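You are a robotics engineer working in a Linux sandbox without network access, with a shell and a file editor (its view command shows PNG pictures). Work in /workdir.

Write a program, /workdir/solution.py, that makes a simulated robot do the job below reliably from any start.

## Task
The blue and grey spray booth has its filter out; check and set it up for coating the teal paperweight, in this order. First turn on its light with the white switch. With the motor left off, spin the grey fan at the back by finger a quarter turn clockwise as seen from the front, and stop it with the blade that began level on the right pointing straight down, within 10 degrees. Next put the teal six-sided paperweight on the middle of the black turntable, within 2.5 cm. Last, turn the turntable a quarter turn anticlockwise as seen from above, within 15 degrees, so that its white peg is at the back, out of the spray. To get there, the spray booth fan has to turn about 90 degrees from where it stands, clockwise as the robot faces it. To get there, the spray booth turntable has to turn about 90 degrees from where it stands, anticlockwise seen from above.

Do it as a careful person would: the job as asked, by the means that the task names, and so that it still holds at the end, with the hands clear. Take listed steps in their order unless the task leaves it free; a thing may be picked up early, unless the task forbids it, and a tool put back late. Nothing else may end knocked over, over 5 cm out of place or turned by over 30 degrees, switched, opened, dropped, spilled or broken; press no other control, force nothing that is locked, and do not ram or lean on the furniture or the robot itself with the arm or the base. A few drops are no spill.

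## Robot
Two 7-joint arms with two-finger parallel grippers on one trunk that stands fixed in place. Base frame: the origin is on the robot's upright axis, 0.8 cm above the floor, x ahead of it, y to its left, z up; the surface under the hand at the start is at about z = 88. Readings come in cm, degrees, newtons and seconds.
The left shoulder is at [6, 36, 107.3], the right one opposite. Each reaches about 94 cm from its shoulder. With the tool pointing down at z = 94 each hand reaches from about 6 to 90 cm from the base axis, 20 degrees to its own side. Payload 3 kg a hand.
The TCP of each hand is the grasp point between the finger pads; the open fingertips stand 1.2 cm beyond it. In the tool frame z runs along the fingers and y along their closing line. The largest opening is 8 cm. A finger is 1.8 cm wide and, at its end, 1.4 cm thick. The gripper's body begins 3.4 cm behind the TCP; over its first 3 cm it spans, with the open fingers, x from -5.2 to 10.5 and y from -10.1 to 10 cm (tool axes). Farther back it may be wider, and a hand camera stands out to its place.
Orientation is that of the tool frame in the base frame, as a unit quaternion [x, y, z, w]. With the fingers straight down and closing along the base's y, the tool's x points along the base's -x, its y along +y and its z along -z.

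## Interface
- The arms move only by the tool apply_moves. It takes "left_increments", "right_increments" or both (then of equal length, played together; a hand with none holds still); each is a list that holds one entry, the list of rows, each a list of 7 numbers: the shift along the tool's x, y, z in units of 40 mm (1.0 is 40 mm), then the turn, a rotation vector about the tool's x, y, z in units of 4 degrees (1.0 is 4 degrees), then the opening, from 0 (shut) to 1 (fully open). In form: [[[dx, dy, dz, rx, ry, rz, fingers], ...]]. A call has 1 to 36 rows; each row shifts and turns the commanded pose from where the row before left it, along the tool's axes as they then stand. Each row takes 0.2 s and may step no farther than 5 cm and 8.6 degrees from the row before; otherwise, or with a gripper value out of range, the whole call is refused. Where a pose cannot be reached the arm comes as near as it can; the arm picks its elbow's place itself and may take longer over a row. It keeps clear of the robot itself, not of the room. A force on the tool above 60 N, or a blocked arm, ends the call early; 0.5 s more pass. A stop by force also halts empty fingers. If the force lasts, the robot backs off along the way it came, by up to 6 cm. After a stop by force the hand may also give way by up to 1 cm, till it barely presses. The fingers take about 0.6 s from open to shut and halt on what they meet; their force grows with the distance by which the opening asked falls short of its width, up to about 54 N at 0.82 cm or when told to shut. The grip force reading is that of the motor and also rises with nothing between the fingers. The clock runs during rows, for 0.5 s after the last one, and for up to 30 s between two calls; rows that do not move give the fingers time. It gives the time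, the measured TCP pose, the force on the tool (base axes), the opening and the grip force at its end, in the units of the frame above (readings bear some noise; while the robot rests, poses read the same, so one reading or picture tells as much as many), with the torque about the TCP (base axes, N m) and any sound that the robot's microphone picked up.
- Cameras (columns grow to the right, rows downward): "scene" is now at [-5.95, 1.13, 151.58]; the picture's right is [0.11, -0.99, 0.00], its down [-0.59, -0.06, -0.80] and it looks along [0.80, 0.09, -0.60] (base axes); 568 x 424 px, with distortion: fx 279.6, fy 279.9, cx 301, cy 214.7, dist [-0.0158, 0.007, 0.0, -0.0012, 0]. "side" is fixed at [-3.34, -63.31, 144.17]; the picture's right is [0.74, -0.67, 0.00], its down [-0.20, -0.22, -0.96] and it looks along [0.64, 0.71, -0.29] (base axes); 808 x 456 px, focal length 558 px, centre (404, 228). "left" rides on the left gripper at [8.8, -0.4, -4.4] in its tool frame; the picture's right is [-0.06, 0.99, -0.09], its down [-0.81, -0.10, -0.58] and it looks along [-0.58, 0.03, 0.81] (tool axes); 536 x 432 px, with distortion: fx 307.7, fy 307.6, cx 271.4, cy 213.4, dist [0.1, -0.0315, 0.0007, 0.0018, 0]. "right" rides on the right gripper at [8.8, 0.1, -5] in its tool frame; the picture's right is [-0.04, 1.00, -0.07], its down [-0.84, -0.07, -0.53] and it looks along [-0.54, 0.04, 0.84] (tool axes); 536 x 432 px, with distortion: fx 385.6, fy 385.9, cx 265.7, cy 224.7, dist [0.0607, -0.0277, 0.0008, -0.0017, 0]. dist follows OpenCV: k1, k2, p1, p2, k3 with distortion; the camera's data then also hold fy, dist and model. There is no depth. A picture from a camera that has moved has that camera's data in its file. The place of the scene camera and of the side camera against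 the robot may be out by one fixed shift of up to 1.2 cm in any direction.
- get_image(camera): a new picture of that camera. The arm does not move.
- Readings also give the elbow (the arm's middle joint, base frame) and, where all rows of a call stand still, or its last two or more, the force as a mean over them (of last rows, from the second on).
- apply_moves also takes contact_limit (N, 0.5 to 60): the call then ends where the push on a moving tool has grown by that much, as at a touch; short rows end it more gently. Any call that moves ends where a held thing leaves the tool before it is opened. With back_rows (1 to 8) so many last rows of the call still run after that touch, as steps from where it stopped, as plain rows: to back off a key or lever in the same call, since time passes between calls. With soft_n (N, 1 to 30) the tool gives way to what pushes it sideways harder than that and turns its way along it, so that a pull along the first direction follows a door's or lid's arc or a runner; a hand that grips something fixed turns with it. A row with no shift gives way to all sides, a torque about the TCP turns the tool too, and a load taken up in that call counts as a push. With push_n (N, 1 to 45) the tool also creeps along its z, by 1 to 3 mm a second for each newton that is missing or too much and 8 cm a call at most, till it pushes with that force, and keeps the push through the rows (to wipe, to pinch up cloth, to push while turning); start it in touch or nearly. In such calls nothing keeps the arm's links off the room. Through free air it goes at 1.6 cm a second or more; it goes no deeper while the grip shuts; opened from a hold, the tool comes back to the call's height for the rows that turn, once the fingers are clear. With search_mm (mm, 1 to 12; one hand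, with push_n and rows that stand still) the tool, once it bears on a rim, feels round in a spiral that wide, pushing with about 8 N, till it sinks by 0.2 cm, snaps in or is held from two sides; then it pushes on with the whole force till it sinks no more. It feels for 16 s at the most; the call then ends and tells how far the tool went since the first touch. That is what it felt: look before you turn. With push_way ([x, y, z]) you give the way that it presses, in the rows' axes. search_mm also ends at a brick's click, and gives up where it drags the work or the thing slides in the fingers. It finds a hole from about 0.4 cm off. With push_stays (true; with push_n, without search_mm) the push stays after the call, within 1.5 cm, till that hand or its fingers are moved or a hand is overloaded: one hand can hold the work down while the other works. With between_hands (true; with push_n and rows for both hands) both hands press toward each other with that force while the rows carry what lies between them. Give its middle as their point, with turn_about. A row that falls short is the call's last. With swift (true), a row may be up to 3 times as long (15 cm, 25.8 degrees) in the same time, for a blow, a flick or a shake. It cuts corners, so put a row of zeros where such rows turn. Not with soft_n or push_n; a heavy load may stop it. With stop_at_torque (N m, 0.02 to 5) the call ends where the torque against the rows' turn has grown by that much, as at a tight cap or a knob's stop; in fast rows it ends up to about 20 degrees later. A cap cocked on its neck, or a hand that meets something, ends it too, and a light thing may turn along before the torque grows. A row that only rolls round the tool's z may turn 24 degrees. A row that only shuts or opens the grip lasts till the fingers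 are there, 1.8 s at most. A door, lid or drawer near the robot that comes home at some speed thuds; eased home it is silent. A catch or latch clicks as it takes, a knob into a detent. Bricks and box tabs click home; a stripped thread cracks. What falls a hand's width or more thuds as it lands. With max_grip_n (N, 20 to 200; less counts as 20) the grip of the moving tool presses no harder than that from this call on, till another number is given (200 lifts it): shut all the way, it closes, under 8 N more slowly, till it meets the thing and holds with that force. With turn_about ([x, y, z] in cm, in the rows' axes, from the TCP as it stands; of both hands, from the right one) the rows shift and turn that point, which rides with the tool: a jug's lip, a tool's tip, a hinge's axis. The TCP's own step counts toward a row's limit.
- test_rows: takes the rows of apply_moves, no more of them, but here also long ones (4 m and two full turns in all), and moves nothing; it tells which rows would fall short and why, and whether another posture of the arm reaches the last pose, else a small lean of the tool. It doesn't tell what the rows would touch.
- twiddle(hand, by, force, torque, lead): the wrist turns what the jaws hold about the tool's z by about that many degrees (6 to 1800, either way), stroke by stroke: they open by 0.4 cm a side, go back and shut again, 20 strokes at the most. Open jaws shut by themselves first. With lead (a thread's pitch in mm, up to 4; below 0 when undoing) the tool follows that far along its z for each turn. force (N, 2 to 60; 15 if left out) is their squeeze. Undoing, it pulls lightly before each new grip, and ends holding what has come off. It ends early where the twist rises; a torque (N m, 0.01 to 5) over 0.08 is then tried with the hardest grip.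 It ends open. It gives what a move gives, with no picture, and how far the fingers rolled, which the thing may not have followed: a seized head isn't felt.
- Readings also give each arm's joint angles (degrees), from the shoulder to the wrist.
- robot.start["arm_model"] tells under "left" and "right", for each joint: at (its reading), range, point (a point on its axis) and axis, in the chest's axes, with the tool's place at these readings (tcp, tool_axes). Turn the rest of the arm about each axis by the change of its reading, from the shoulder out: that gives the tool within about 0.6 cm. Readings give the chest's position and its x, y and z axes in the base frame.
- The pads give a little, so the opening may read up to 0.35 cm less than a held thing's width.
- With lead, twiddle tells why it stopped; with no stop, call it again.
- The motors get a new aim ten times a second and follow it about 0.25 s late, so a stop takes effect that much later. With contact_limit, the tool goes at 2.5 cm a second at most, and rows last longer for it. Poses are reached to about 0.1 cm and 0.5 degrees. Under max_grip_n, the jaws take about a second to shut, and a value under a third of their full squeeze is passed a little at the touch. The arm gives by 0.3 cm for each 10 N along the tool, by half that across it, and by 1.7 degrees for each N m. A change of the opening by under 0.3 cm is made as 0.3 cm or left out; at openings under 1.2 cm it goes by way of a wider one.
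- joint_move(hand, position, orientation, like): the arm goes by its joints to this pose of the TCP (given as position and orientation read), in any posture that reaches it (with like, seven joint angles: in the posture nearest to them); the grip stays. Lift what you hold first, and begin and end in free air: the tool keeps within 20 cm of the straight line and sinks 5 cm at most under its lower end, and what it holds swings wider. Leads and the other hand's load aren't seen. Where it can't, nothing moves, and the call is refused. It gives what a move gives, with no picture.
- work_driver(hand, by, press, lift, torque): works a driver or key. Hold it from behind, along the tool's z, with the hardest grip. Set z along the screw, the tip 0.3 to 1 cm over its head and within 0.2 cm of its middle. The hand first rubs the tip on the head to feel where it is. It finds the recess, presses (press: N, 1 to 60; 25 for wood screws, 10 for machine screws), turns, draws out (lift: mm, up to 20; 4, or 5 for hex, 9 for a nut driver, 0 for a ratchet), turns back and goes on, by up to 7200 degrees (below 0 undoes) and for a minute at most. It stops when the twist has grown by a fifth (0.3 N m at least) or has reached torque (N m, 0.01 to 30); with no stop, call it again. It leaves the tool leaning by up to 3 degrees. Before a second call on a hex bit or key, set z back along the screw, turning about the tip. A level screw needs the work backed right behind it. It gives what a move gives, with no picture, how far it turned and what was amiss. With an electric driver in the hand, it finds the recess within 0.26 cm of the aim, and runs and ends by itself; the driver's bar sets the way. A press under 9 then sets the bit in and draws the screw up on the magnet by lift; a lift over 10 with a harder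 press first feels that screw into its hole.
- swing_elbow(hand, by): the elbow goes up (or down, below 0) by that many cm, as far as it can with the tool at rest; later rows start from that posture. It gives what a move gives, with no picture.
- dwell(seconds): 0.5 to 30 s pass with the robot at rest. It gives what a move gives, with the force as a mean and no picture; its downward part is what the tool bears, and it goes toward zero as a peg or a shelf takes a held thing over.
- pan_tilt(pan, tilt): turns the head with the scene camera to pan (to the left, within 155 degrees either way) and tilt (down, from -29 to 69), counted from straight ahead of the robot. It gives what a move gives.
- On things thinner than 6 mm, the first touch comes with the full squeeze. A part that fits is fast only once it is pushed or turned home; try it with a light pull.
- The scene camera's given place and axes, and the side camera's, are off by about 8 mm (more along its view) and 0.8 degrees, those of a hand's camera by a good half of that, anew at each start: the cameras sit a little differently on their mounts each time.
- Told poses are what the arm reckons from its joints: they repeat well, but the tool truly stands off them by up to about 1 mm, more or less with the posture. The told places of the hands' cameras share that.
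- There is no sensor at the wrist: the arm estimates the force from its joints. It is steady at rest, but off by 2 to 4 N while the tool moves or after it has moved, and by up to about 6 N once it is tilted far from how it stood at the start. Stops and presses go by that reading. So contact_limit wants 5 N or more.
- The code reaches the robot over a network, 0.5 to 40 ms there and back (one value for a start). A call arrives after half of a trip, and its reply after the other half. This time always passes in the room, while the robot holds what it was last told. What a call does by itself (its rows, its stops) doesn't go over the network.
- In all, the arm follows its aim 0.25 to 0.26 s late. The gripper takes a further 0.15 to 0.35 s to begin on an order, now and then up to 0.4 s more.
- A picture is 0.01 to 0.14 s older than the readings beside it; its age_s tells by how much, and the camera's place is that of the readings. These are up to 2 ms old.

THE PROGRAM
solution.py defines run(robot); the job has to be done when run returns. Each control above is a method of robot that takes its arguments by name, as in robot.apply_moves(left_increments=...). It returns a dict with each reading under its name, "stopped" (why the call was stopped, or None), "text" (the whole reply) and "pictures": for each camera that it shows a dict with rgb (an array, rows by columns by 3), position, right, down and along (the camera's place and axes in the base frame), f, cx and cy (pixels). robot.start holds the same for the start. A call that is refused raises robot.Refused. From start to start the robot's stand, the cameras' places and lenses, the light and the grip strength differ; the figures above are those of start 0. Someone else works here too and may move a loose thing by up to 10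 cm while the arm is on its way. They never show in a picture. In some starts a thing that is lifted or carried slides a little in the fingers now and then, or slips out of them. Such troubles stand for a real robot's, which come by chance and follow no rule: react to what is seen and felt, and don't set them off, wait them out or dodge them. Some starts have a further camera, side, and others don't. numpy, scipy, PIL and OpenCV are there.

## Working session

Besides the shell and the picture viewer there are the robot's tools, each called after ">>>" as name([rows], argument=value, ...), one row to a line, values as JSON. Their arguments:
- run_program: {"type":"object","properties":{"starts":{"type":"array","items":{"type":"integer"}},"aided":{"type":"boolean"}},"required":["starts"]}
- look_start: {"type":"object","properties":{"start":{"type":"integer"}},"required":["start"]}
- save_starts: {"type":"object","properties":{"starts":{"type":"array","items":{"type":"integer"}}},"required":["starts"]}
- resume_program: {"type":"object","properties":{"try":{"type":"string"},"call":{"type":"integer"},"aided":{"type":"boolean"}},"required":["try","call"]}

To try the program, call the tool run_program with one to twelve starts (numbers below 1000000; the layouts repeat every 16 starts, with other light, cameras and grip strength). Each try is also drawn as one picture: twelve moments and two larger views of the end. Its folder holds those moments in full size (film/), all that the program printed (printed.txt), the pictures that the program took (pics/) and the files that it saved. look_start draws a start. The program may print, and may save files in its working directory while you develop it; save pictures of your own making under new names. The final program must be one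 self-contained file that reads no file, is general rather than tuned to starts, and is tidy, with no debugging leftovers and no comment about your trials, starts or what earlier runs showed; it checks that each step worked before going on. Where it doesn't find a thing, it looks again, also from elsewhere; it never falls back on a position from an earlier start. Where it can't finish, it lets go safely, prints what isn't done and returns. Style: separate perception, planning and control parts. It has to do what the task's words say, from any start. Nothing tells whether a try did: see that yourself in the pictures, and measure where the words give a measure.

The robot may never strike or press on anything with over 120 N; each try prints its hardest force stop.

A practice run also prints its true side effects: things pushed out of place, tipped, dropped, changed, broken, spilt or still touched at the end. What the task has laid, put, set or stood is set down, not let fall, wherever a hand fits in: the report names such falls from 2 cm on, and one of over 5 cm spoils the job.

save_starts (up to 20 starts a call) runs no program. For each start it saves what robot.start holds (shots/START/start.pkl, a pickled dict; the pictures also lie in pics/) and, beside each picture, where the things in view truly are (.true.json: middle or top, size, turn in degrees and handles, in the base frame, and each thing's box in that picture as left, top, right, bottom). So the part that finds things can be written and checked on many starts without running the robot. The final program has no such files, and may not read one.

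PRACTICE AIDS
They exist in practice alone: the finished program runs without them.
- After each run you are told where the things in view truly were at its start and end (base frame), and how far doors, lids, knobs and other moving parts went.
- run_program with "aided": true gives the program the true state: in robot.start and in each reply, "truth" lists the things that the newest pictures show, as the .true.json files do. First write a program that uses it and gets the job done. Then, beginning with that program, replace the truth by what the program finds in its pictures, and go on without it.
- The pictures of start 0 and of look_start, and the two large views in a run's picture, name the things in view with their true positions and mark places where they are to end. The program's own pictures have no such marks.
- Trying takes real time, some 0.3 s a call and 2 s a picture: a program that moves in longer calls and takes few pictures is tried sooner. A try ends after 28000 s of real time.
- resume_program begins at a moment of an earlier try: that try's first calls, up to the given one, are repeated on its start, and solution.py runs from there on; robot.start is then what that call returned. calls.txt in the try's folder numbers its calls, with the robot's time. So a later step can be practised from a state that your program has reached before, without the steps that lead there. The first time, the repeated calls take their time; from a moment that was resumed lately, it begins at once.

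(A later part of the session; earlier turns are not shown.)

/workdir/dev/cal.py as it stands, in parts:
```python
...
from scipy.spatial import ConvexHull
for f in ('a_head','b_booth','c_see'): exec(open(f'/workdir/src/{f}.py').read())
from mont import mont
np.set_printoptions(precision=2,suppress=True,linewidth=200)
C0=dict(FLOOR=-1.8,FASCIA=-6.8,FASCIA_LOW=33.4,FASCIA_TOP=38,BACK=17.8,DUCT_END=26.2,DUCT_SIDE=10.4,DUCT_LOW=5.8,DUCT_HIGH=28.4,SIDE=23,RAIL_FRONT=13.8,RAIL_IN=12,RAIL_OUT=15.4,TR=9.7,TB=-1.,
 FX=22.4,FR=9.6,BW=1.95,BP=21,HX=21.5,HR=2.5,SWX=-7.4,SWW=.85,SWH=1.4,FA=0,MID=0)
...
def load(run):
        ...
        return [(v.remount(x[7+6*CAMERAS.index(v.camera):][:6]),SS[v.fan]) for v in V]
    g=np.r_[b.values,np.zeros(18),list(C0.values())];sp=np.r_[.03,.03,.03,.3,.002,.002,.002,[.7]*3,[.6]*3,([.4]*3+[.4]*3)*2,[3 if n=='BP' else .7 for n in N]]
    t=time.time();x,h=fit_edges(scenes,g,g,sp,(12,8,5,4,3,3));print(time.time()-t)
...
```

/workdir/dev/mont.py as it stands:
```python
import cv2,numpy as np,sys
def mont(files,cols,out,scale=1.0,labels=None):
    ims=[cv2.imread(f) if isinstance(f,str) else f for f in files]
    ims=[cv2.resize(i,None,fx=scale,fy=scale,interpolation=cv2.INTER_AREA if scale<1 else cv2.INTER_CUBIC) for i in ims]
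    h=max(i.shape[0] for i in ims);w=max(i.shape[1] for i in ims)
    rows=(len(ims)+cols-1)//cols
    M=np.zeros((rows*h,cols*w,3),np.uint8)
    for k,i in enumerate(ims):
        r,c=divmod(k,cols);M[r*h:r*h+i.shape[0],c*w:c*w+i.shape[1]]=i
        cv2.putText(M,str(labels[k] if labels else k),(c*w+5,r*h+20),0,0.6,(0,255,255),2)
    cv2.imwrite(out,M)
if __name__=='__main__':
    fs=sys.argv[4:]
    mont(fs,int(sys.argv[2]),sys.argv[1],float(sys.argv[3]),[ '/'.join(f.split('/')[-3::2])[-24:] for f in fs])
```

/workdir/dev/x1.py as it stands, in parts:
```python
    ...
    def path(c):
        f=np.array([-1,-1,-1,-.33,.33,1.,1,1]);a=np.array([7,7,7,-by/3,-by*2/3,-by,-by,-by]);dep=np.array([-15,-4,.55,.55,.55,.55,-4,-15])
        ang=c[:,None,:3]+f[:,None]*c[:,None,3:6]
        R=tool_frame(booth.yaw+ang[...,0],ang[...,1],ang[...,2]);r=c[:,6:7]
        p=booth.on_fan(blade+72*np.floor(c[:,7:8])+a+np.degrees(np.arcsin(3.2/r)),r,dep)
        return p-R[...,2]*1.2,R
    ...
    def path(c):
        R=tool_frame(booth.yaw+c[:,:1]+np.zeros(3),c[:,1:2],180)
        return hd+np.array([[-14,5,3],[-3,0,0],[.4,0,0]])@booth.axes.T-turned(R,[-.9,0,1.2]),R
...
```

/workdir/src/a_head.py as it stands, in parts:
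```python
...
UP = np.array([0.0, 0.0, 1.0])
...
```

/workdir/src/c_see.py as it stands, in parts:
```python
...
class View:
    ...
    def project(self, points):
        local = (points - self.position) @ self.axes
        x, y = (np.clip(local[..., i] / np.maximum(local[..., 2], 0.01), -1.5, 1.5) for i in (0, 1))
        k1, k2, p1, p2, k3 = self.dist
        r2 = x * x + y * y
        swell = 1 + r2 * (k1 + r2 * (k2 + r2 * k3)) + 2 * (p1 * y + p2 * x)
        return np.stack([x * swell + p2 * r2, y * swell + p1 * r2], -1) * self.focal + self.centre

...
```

View /workdir/dev/m1.png

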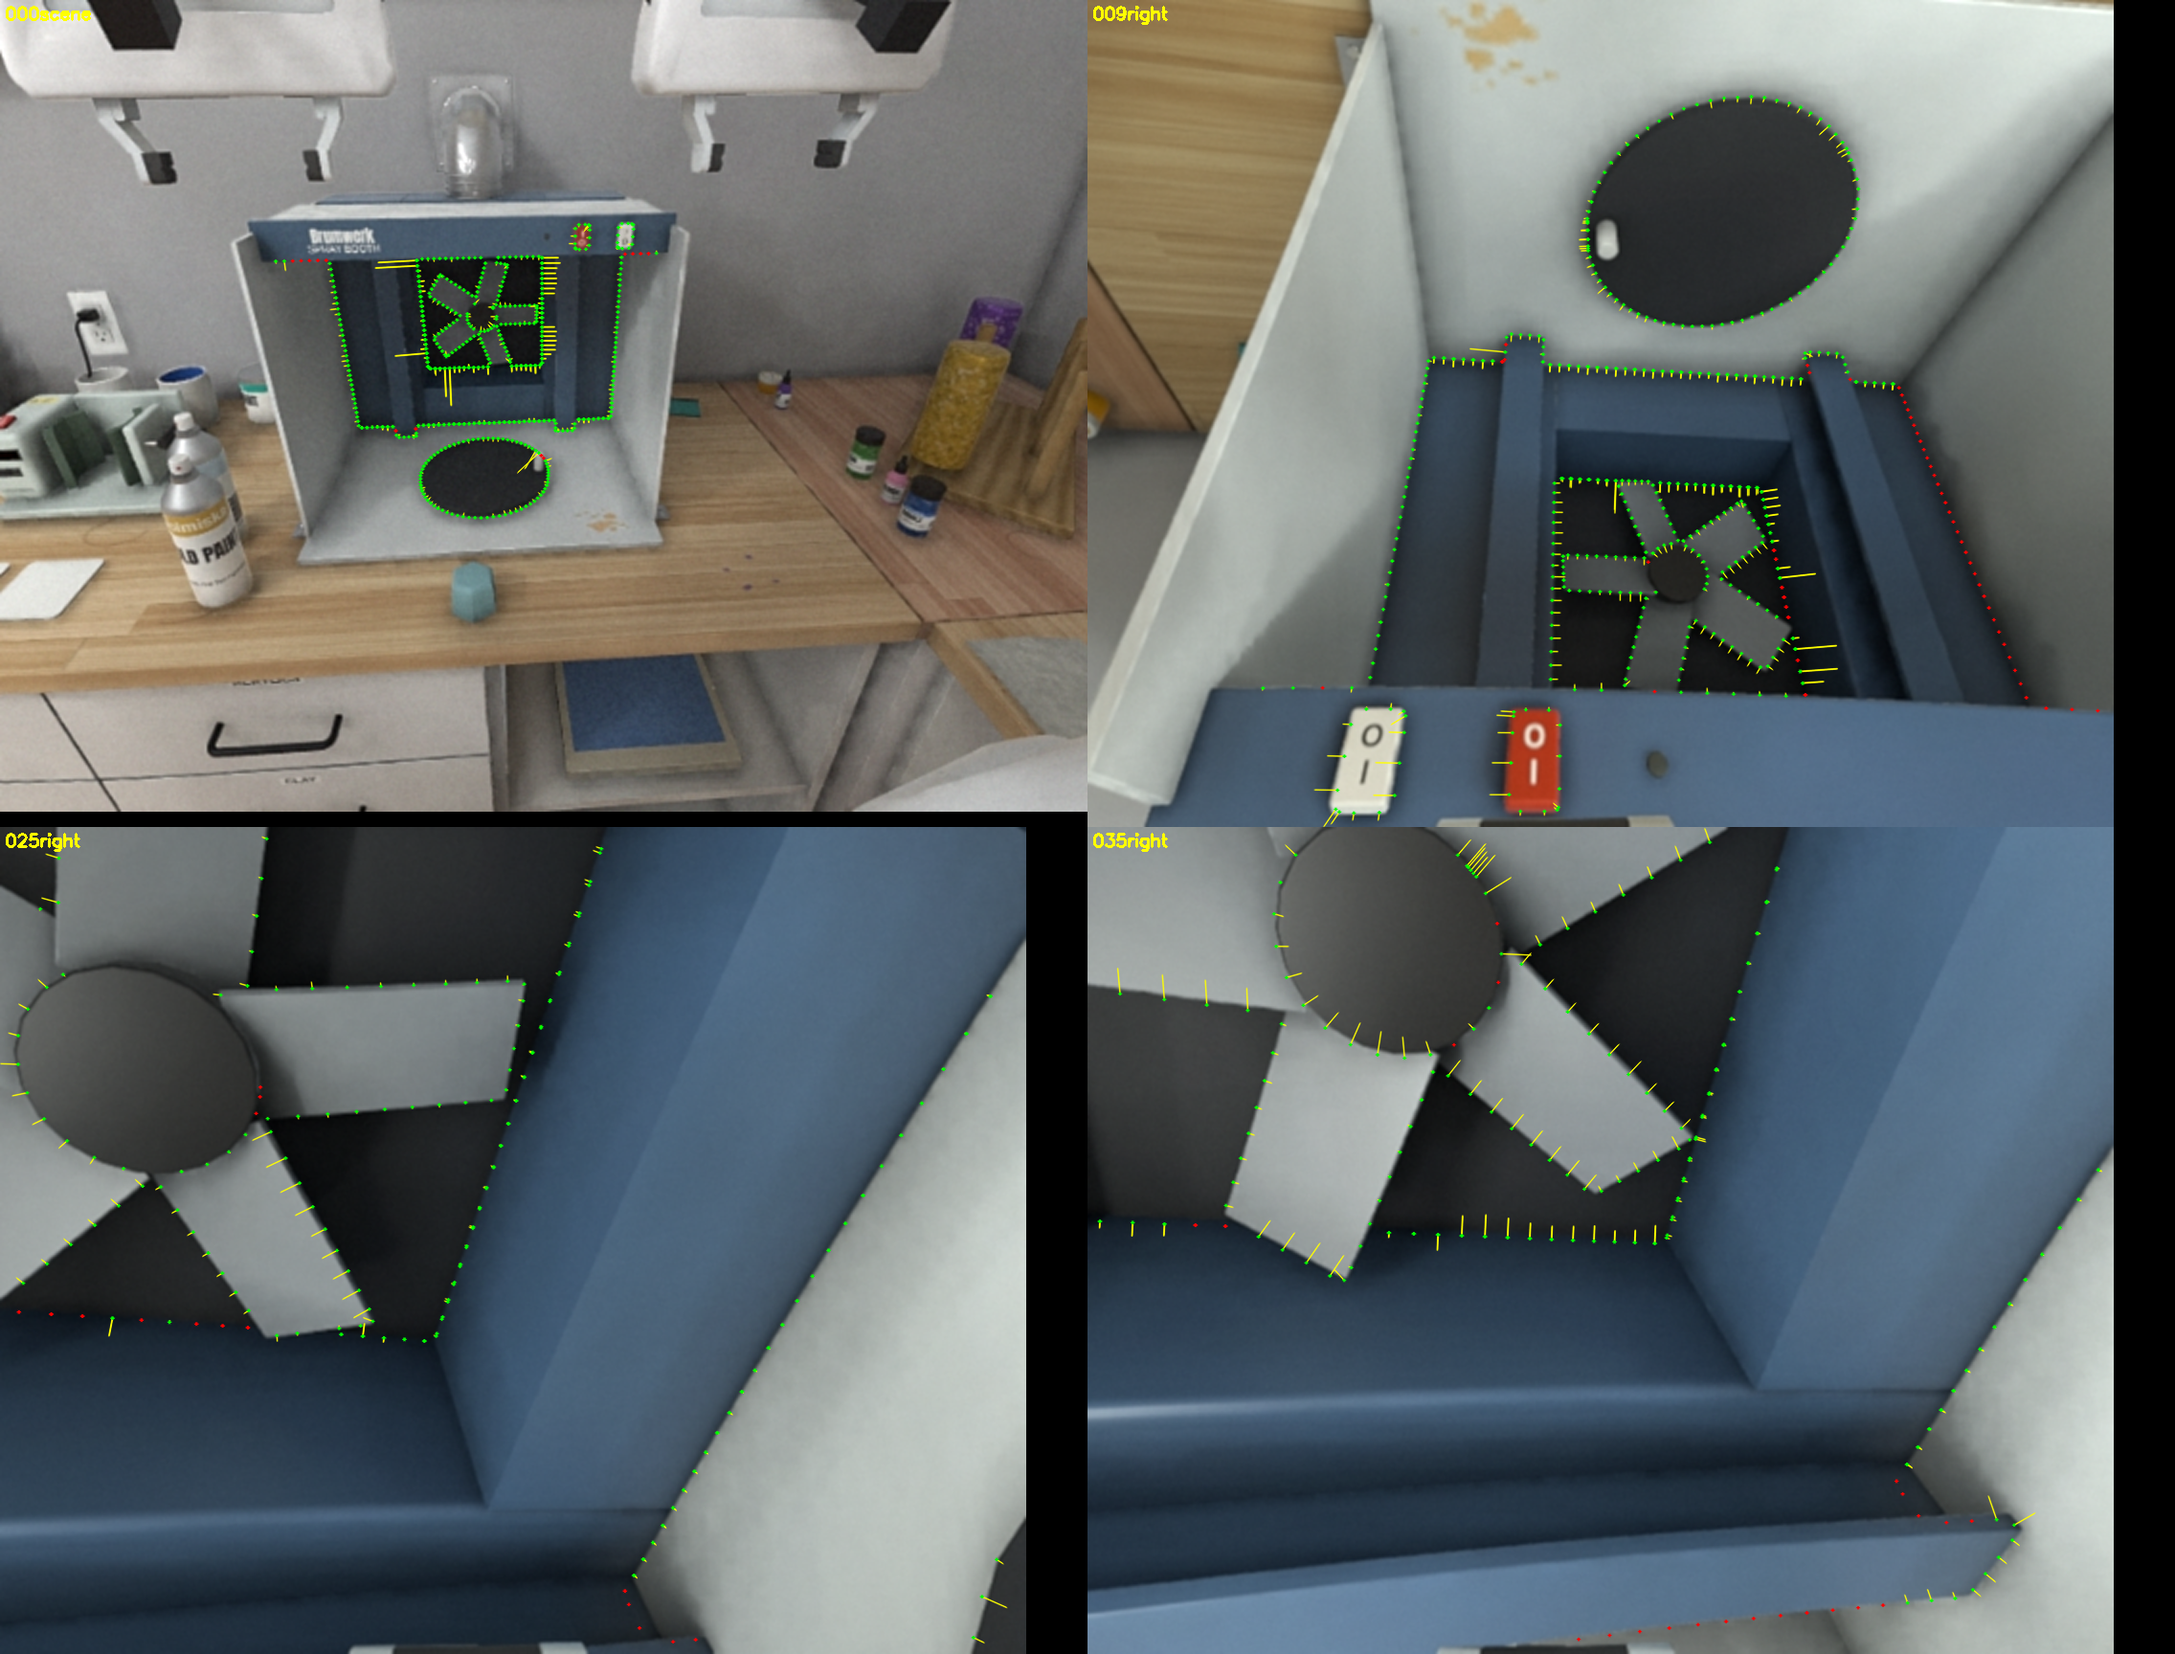

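```bash
cd /workdir && export OMP_NUM_THREADS=1; sed -i 's/\[.7\]\*3,\[.6\]\*3,(\[.4\]\*3+\[.4\]\*3)\*2/.8,.8,1.3,[.6]*3,([.4,.4,.9]+[.4]*3)*2/; s/FLOOR=-1.8,/FLOOR=-1.5,/; s/BP=21/BP=25/' dev/cal.py; for r in 007_start12 006_start12 005_start0 007_start6 007_start14; do echo $r; python dev/cal.py runs/$r | head -6; done; python dev/cal.py runs/007_start7 3 7 10 12
```

```text
007_start12
2.423002004623413
[-0.02 -0.11  0.02  0.26 -0.    0.    0.  ] [1.09 1.09 1.09]
[[ 0.79  1.12 -1.03 -0.48 -0.5   0.29]
 [ 0.21 -0.18  1.01  0.34  0.31  0.45]
 [ 0.06 -0.69  1.24  0.15 -0.18 -0.77]]
FLOOR=-1.42 FASCIA=-6.67 FASCIA_LOW=33.69 FASCIA_TOP=38.00 BACK=17.38 DUCT_END=26.29 DUCT_SIDE=10.79 DUCT_LOW=5.76 DUCT_HIGH=28.30 SIDE=22.78 RAIL_FRONT=13.50 RAIL_IN=12.21 RAIL_OUT=15.56 TR=9.72 TB=-1.03 FX=22.59 FR=9.58 BW=2.02 BP=26.11 HX=21.58 HR=2.54 SWX=-7.62 SWW=0.73 SWH=1.24 FA=0.03 MID=-0.03
006_start12
1.064988136291504
[ 0.   -0.    0.01  0.29 -0.    0.    0.  ] [1.09 1.09 1.09]
[[ 0.77  1.43 -0.84 -0.32 -0.57  0.29]
 [ 0.14 -0.46  1.29  0.09  0.4   0.37]
 [ 0.32 -0.95  1.34 -0.08 -0.21 -0.72]]
FLOOR=-1.57 FASCIA=-6.84 FASCIA_LOW=33.63 FASCIA_TOP=38.00 BACK=17.63 DUCT_END=26.18 DUCT_SIDE=10.72 DUCT_LOW=5.81 DUCT_HIGH=28.32 SIDE=22.84 RAIL_FRONT=13.69 RAIL_IN=12.24 RAIL_OUT=15.62 TR=9.70 TB=-1.07 FX=22.58 FR=9.59 BW=2.04 BP=26.17 HX=21.47 HR=2.48 SWX=-7.90 SWW=0.71 SWH=1.29 FA=0.19 MID=-0.00
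005_start0
2.0064985752105713
[-0.01  0.01 -0.02  0.47 -0.   -0.   -0.  ] [1. 1. 1.]
[[ 0.26  0.25  0.23 -0.61  0.33 -0.  ]
 [-0.13 -0.13 -0.41 -0.5  -0.05  0.33]
 [ 0.36  0.09  0.13 -0.08  0.48  0.31]]
FLOOR=-1.57 FASCIA=-6.76 FASCIA_LOW=33.71 FASCIA_TOP=38.00 BACK=17.47 DUCT_END=26.18 DUCT_SIDE=10.72 DUCT_LOW=5.77 DUCT_HIGH=28.45 SIDE=22.78 RAIL_FRONT=13.57 RAIL_IN=12.20 RAIL_OUT=15.63 TR=9.68 TB=-1.04 FX=22.39 FR=9.52 BW=2.00 BP=25.60 HX=21.28 HR=2.51 SWX=-7.57 SWW=0.72 SWH=1.29 FA=0.14 MID=0.00
007_start6
2.365849494934082
[ 0.02 -0.01  0.03  0.06  0.    0.    0.  ] [0.95 0.95 0.86]
[[ 0.15  0.94 -0.12  0.58  0.29  0.15]
 [ 0.04  0.11 -0.36 -0.62  0.4  -0.12]
 [ 0.17  0.21 -0.15 -0.39 -0.01 -0.01]]
FLOOR=-1.41 FASCIA=-6.71 FASCIA_LOW=33.64 FASCIA_TOP=38.00 BACK=17.46 DUCT_END=26.20 DUCT_SIDE=10.72 DUCT_LOW=5.85 DUCT_HIGH=29.91 SIDE=22.87 RAIL_FRONT=13.54 RAIL_IN=12.28 RAIL_OUT=15.62 TR=9.75 TB=-1.01 FX=22.56 FR=9.15 BW=1.93 BP=26.39 HX=21.42 HR=2.39 SWX=-7.67 SWW=0.61 SWH=1.25 FA=-0.08 MID=-0.01
007_start14
2.3084394931793213
[-0.   -0.06  0.02 -0.49 -0.    0.    0.  ] [0.95 0.95 0.97]
[[ 1.16  0.88  1.29 -0.77 -0.54 -0.27]
 [ 0.12 -0.19 -0.33 -0.26  0.13  0.05]
 [ 0.08 -0.26  0.48  0.02  0.23  0.21]]
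FLOOR=-1.49 FASCIA=-6.96 FASCIA_LOW=33.70 FASCIA_TOP=38.00 BACK=17.50 DUCT_END=26.35 DUCT_SIDE=10.78 DUCT_LOW=5.76 DUCT_HIGH=28.63 SIDE=22.88 RAIL_FRONT=13.57 RAIL_IN=12.24 RAIL_OUT=15.65 TR=9.74 TB=-1.09 FX=22.52 FR=9.65 BW=2.02 BP=25.18 HX=21.38 HR=2.54 SWX=-7.60 SWW=0.73 SWH=1.24 FA=0.02 MID=-0.00
2.501682996749878
[-0.   -0.    0.03  0.4  -0.    0.    0.  ] [1.05 1.05 0.94]
[[ 0.07  1.24  1.2  -0.39 -0.   -0.22]
 [ 0.13 -0.47 -0.48 -0.11  0.16  0.08]
 [ 0.38 -0.17 -0.08 -0.22 -0.5   0.21]]
FLOOR=-1.54 FASCIA=-7.00 FASCIA_LOW=33.73 FASCIA_TOP=38.00 BACK=17.55 DUCT_END=26.20 DUCT_SIDE=10.73 DUCT_LOW=5.86 DUCT_HIGH=28.43 SIDE=22.86 RAIL_FRONT=13.65 RAIL_IN=12.26 RAIL_OUT=15.63 TR=9.73 TB=-1.02 FX=22.47 FR=9.02 BW=1.92 BP=26.88 HX=21.39 HR=2.36 SWX=-7.64 SWW=0.71 SWH=1.27 FA=0.16 MID=0.01
000scene:376/399 000right:179/195 000left:187/210 008right:409/449 010right:297/337 013right:428/448 017scene:395/399 026right:195/214 028right:76/116 034right:99/125 036right:176/220 038right:183/198 040right:74/111 042right:34/58 044right:72/84 046right:94/118 048right:190/223 053right:20/31 055right:2/13 057right:0/3 060right:45/46 063right:35/37 065right:53/55 068right:92/101 073right:82/91 081scene:408/411
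```

View /workdir/dev/m1.png

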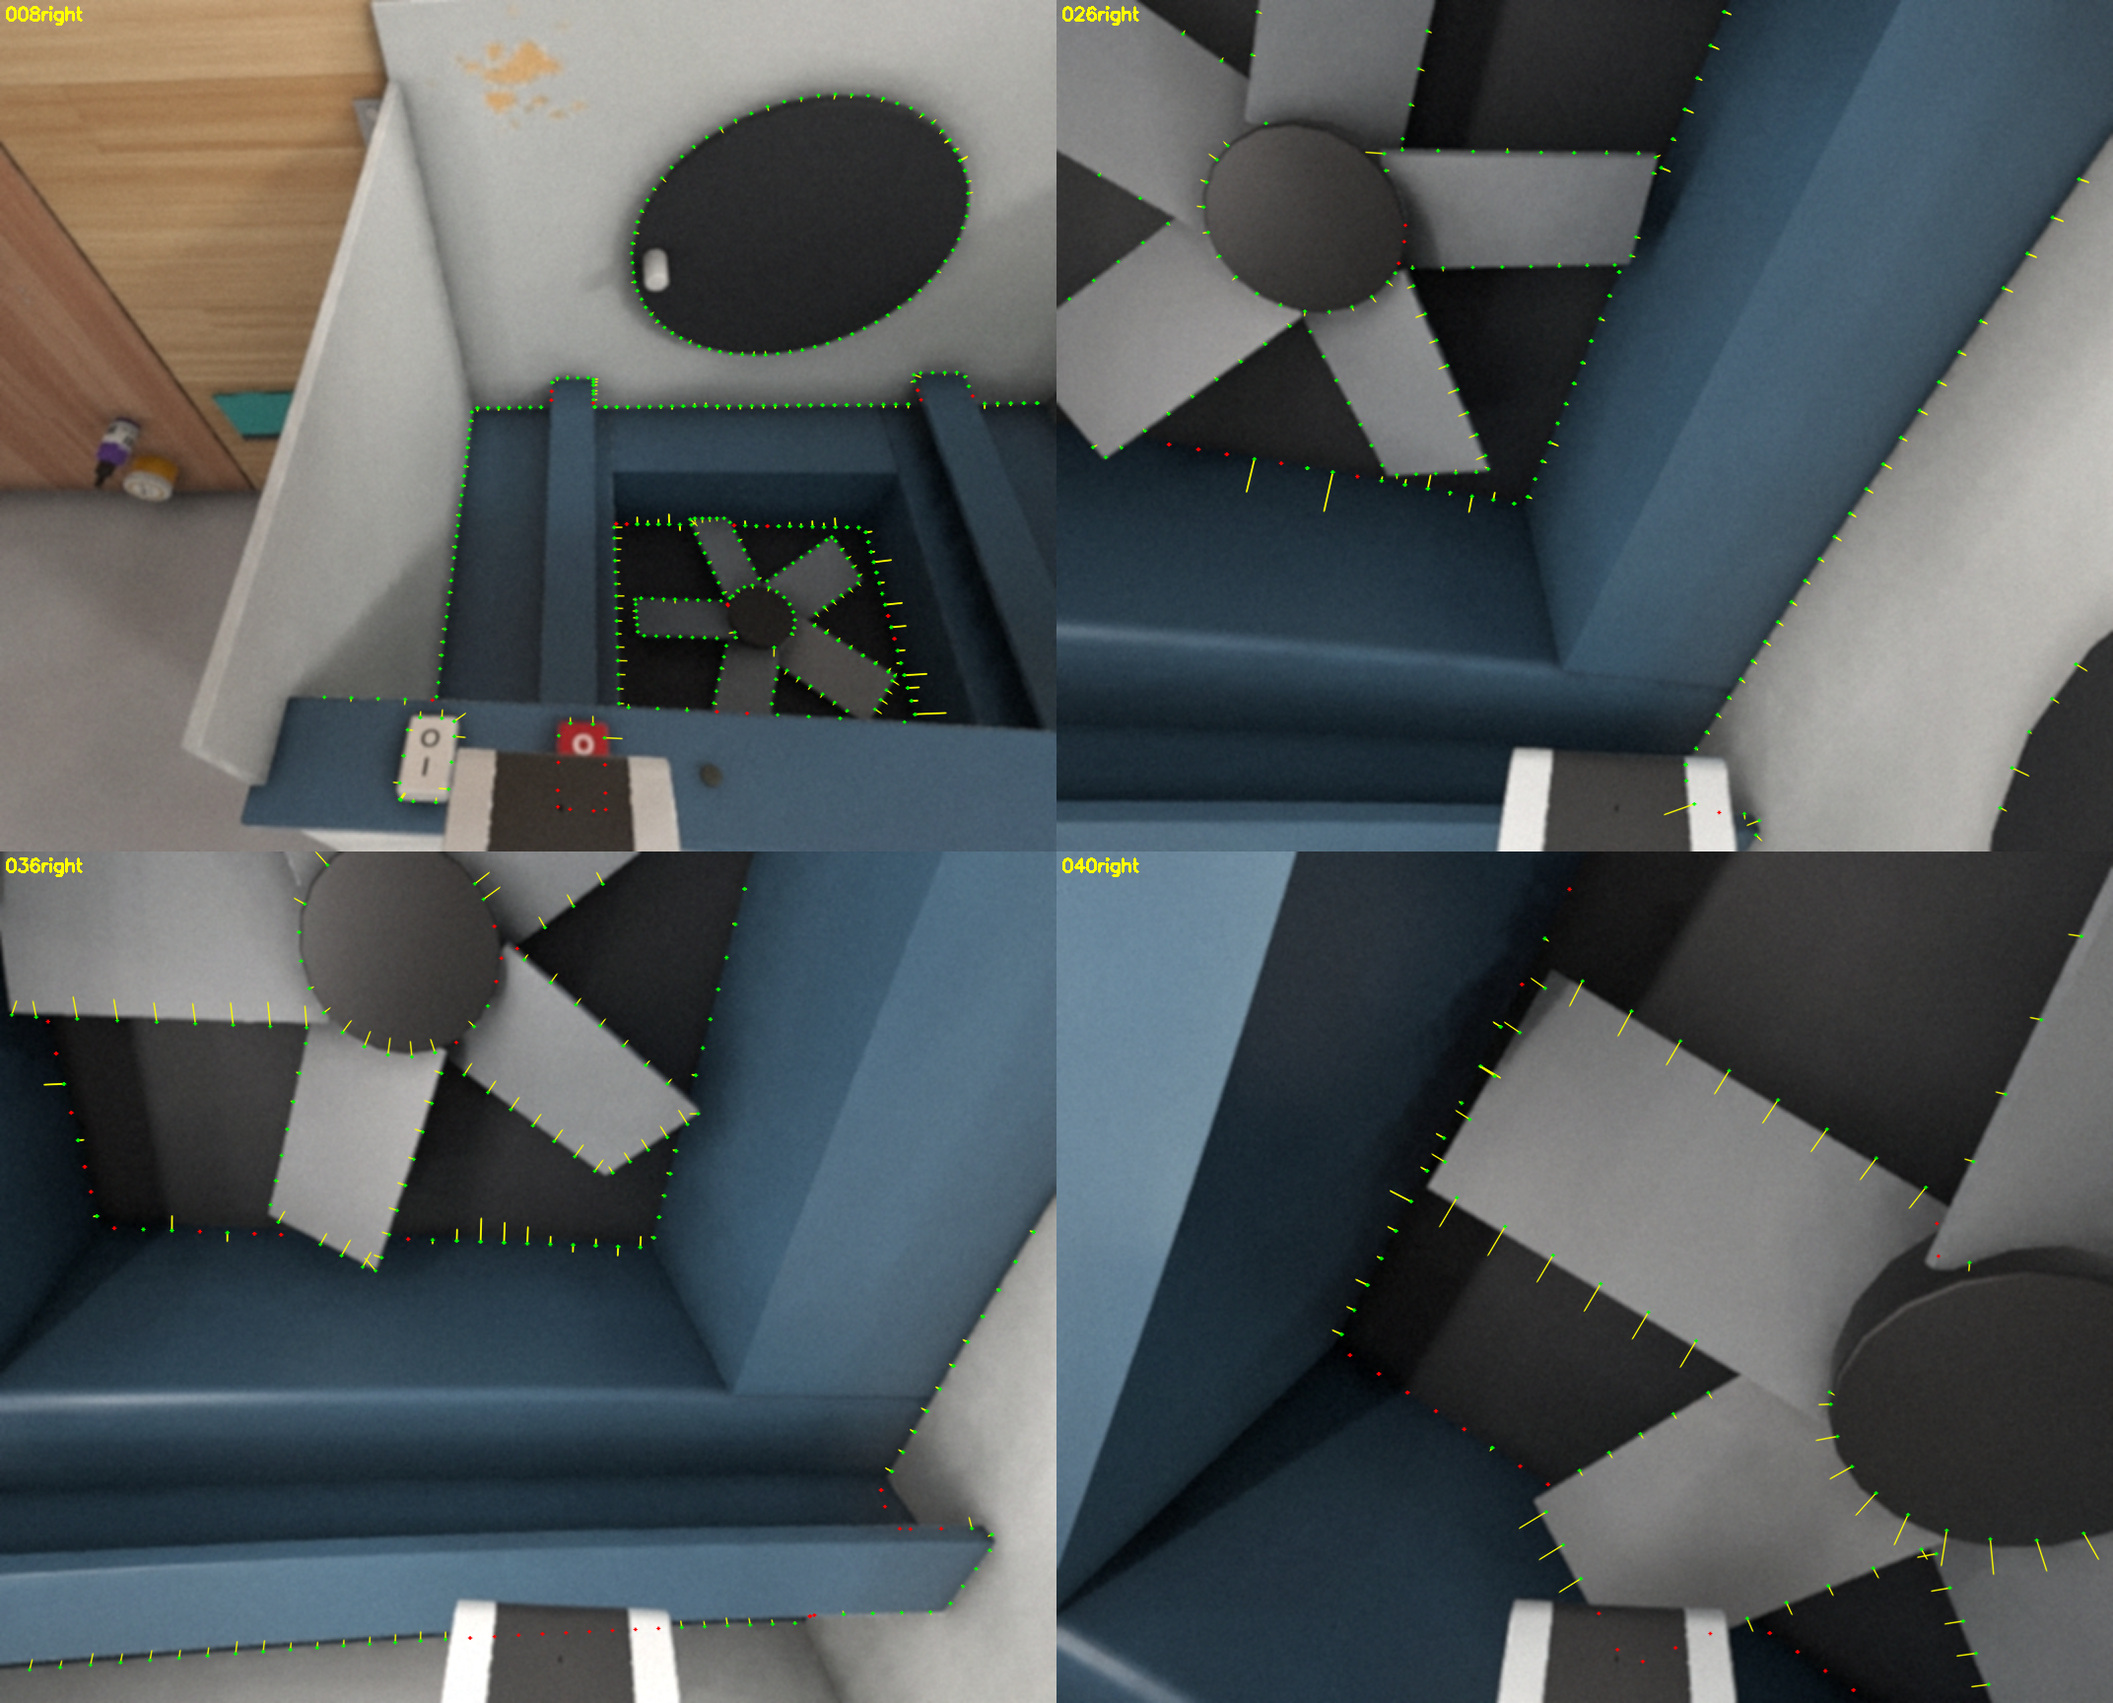

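```bash
cd /workdir && cp src/b_booth.py dev/b_old.py && cp src/c_see.py dev/c_old.py && sed -i "s#for f in ('a_head','b_booth','c_see'): exec(open(f'/workdir/src/{f}.py').read())#for f in ('src/a_head','dev/b_old','dev/c_old'): exec(open(f'/workdir/{f}.py').read())#" dev/cal.py && cat > /tmp/z.py <<'E'
import sys;sys.path.insert(0,'dev')
from cal import *
ims=[]
for run in ('007_start12','007_start7','007_start6'):
    T,b,V=load('runs/'+run);pw=np.array(T['dull resin paperweight']['centre'])
    for v,p in ((V[1],pw),(V[2],pw),(V[-3],b.origin+2*UP),(V[-2],b.origin+2*UP)):
        c=v.project(p);h=int(6*v.focal[0]/np.linalg.norm(p-v.position))
        ims.append(cv2.resize(cv2.getRectSubPix(v.raw,(2*h,2*h),tuple(c.tolist()))[...,::-1],(360,360),interpolation=cv2.INTER_CUBIC))
mont(ims,4,'dev/m1.png')
E
python /tmp/z.py
```

```text
(no output)
```

View /workdir/dev/m1.png

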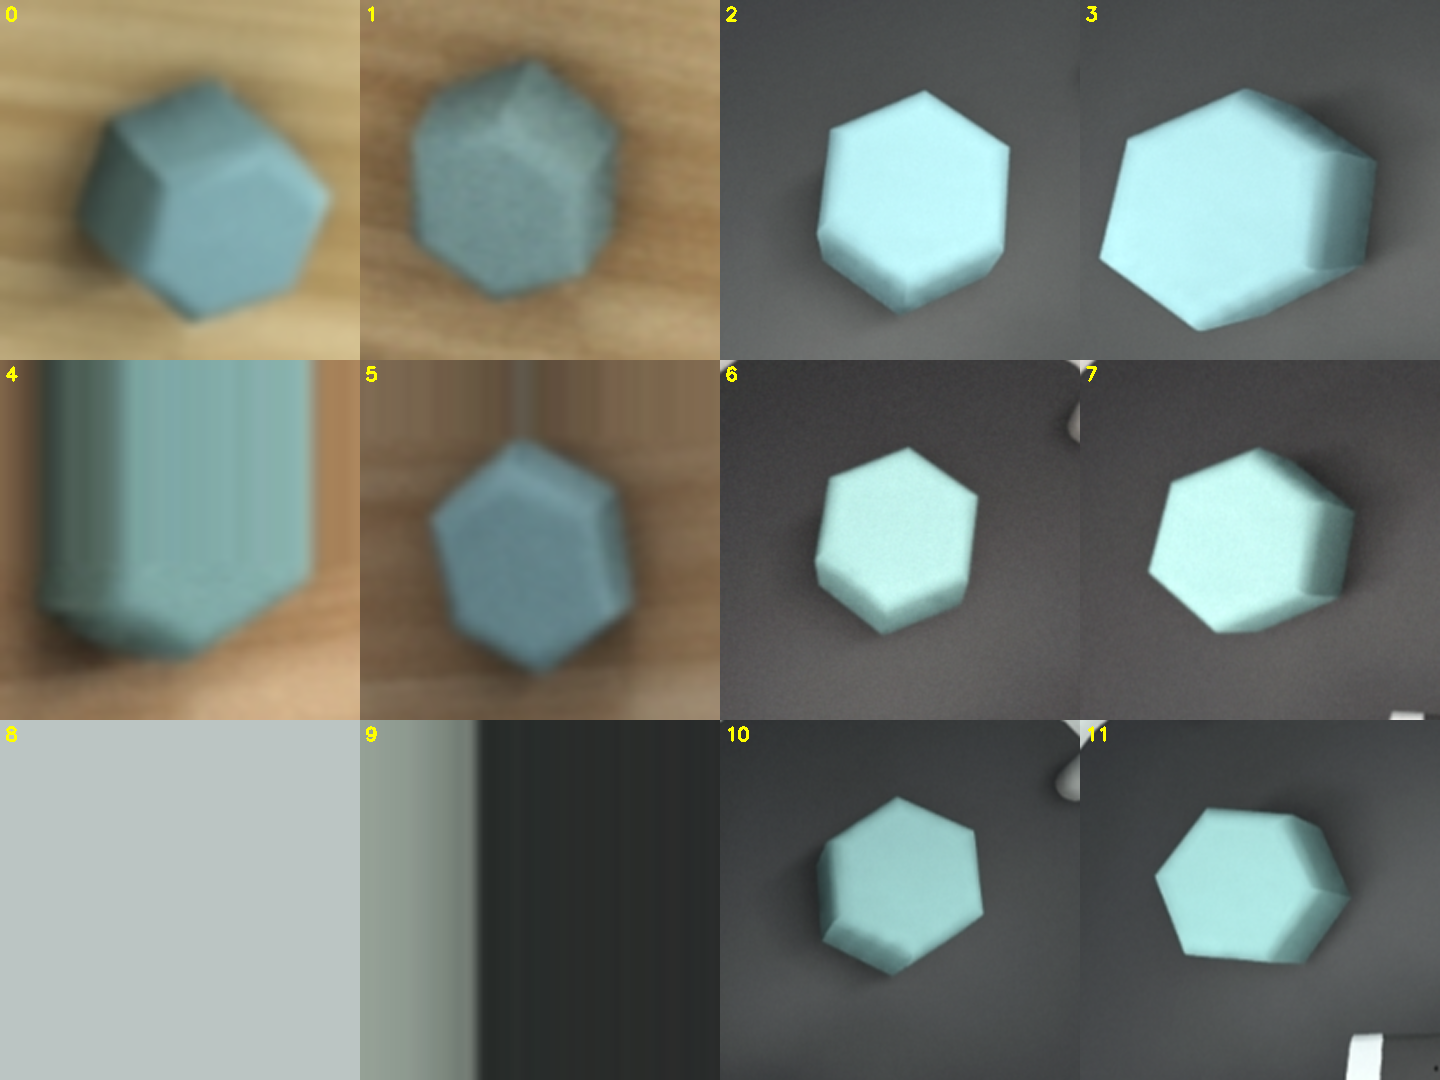

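>>> save_starts(starts=[20,21,22,23,24,25,26,27,28,29,30,31,32,33,34,35,36,37,38,39])

```text
shots/20: start.pkl, pics/000_scene.true.json, pics/000_right.true.json, pics/000_left.true.json, pics/000_side.true.json
shots/21: start.pkl, pics/000_scene.true.json, pics/000_right.true.json, pics/000_left.true.json, pics/000_side.true.json
shots/22: start.pkl, pics/000_scene.true.json, pics/000_right.true.json, pics/000_left.true.json, pics/000_side.true.json
shots/23: start.pkl, pics/000_scene.true.json, pics/000_right.true.json, pics/000_left.true.json, pics/000_side.true.json
shots/24: start.pkl, pics/000_scene.true.json, pics/000_right.true.json, pics/000_left.true.json, pics/000_side.true.json
shots/25: start.pkl, pics/000_scene.true.json, pics/000_right.true.json, pics/000_left.true.json, pics/000_side.true.json
shots/26: start.pkl, pics/000_scene.true.json, pics/000_right.true.json, pics/000_left.true.json, pics/000_side.true.json
shots/27: start.pkl, pics/000_scene.true.json, pics/000_right.true.json, pics/000_left.true.json, pics/000_side.true.json
shots/28: start.pkl, pics/000_scene.true.json, pics/000_right.true.json, pics/000_left.true.json, pics/000_side.true.json
shots/29: start.pkl, pics/000_scene.true.json, pics/000_right.true.json, pics/000_left.true.json, pics/000_side.true.json
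shots/30: start.pkl, pics/000_scene.true.json, pics/000_right.true.json, pics/000_left.true.json, pics/000_side.true.json
shots/31: start.pkl, pics/000_scene.true.json, pics/000_right.true.json, pics/000_left.true.json, pics/000_side.true.json
shots/32: start.pkl, pics/000_scene.true.json, pics/000_right.true.json, pics/000_left.true.json, pics/000_side.true.json
shots/33: start.pkl, pics/000_scene.true.json, pics/000_right.true.json, pics/000_left.true.json, pics/000_side.true.json
shots/34: start.pkl, pics/000_scene.true.json, pics/000_right.true.json, pics/000_left.true.json, pics/000_side.true.json
shots/35: start.pkl, pics/000_scene.true.json, pics/000_right.true.json, pics/000_left.true.json, pics/000_side.true.json
shots/36: start.pkl, pics/000_scene.true.json, pics/000_right.true.json, pics/000_left.true.json, pics/000_side.true.json
shots/37: start.pkl, pics/000_scene.true.json, pics/000_right.true.json, pics/000_left.true.json, pics/000_side.true.json
shots/38: start.pkl, pics/000_scene.true.json, pics/000_right.true.json, pics/000_left.true.json, pics/000_side.true.json
shots/39: start.pkl, pics/000_scene.true.json, pics/000_right.true.json, pics/000_left.true.json, pics/000_side.true.json
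```

>>> save_starts(starts=[40,41,42,43,44,45,46,47,48,49,50,51,52,53,54,55,56,57,58,59])

```text
shots/40: start.pkl, pics/000_scene.true.json, pics/000_right.true.json, pics/000_left.true.json, pics/000_side.true.json
shots/41: start.pkl, pics/000_scene.true.json, pics/000_right.true.json, pics/000_left.true.json, pics/000_side.true.json
shots/42: start.pkl, pics/000_scene.true.json, pics/000_right.true.json, pics/000_left.true.json, pics/000_side.true.json
shots/43: start.pkl, pics/000_scene.true.json, pics/000_right.true.json, pics/000_left.true.json, pics/000_side.true.json
shots/44: start.pkl, pics/000_scene.true.json, pics/000_right.true.json, pics/000_left.true.json, pics/000_side.true.json
shots/45: start.pkl, pics/000_scene.true.json, pics/000_right.true.json, pics/000_left.true.json, pics/000_side.true.json
shots/46: start.pkl, pics/000_scene.true.json, pics/000_right.true.json, pics/000_left.true.json, pics/000_side.true.json
shots/47: start.pkl, pics/000_scene.true.json, pics/000_right.true.json, pics/000_left.true.json, pics/000_side.true.json
shots/48: start.pkl, pics/000_scene.true.json, pics/000_right.true.json, pics/000_left.true.json, pics/000_side.true.json
shots/49: start.pkl, pics/000_scene.true.json, pics/000_right.true.json, pics/000_left.true.json, pics/000_side.true.json
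shots/50: start.pkl, pics/000_scene.true.json, pics/000_right.true.json, pics/000_left.true.json, pics/000_side.true.json
shots/51: start.pkl, pics/000_scene.true.json, pics/000_right.true.json, pics/000_left.true.json, pics/000_side.true.json
shots/52: start.pkl, pics/000_scene.true.json, pics/000_right.true.json, pics/000_left.true.json, pics/000_side.true.json
shots/53: start.pkl, pics/000_scene.true.json, pics/000_right.true.json, pics/000_left.true.json, pics/000_side.true.json
shots/54: start.pkl, pics/000_scene.true.json, pics/000_right.true.json, pics/000_left.true.json, pics/000_side.true.json
shots/55: start.pkl, pics/000_scene.true.json, pics/000_right.true.json, pics/000_left.true.json, pics/000_side.true.json
shots/56: start.pkl, pics/000_scene.true.json, pics/000_right.true.json, pics/000_left.true.json, pics/000_side.true.json
shots/57: start.pkl, pics/000_scene.true.json, pics/000_right.true.json, pics/000_left.true.json, pics/000_side.true.json
shots/58: start.pkl, pics/000_scene.true.json, pics/000_right.true.json, pics/000_left.true.json, pics/000_side.true.json
shots/59: start.pkl, pics/000_scene.true.json, pics/000_right.true.json, pics/000_left.true.json, pics/000_side.true.json
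```

>>> save_starts(starts=[60,61,62,63,64,65,66,67,68,69,70,71,72,73,74,75,76,77,78,79])

```text
shots/60: start.pkl, pics/000_scene.true.json, pics/000_right.true.json, pics/000_left.true.json, pics/000_side.true.json
shots/61: start.pkl, pics/000_scene.true.json, pics/000_right.true.json, pics/000_left.true.json, pics/000_side.true.json
shots/62: start.pkl, pics/000_scene.true.json, pics/000_right.true.json, pics/000_left.true.json, pics/000_side.true.json
shots/63: start.pkl, pics/000_scene.true.json, pics/000_right.true.json, pics/000_left.true.json, pics/000_side.true.json
shots/64: start.pkl, pics/000_scene.true.json, pics/000_right.true.json, pics/000_left.true.json, pics/000_side.true.json
shots/65: start.pkl, pics/000_scene.true.json, pics/000_right.true.json, pics/000_left.true.json, pics/000_side.true.json
shots/66: start.pkl, pics/000_scene.true.json, pics/000_right.true.json, pics/000_left.true.json, pics/000_side.true.json
shots/67: start.pkl, pics/000_scene.true.json, pics/000_right.true.json, pics/000_left.true.json, pics/000_side.true.json
shots/68: start.pkl, pics/000_scene.true.json, pics/000_right.true.json, pics/000_left.true.json, pics/000_side.true.json
shots/69: start.pkl, pics/000_scene.true.json, pics/000_right.true.json, pics/000_left.true.json, pics/000_side.true.json
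shots/70: start.pkl, pics/000_scene.true.json, pics/000_right.true.json, pics/000_left.true.json, pics/000_side.true.json
shots/71: start.pkl, pics/000_scene.true.json, pics/000_right.true.json, pics/000_left.true.json, pics/000_side.true.json
shots/72: start.pkl, pics/000_scene.true.json, pics/000_right.true.json, pics/000_left.true.json, pics/000_side.true.json
shots/73: start.pkl, pics/000_scene.true.json, pics/000_right.true.json, pics/000_left.true.json, pics/000_side.true.json
shots/74: start.pkl, pics/000_scene.true.json, pics/000_right.true.json, pics/000_left.true.json, pics/000_side.true.json
shots/75: start.pkl, pics/000_scene.true.json, pics/000_right.true.json, pics/000_left.true.json, pics/000_side.true.json
shots/76: start.pkl, pics/000_scene.true.json, pics/000_right.true.json, pics/000_left.true.json, pics/000_side.true.json
shots/77: start.pkl, pics/000_scene.true.json, pics/000_right.true.json, pics/000_left.true.json, pics/000_side.true.json
shots/78: start.pkl, pics/000_scene.true.json, pics/000_right.true.json, pics/000_left.true.json, pics/000_side.true.json
shots/79: start.pkl, pics/000_scene.true.json, pics/000_right.true.json, pics/000_left.true.json, pics/000_side.true.json
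```

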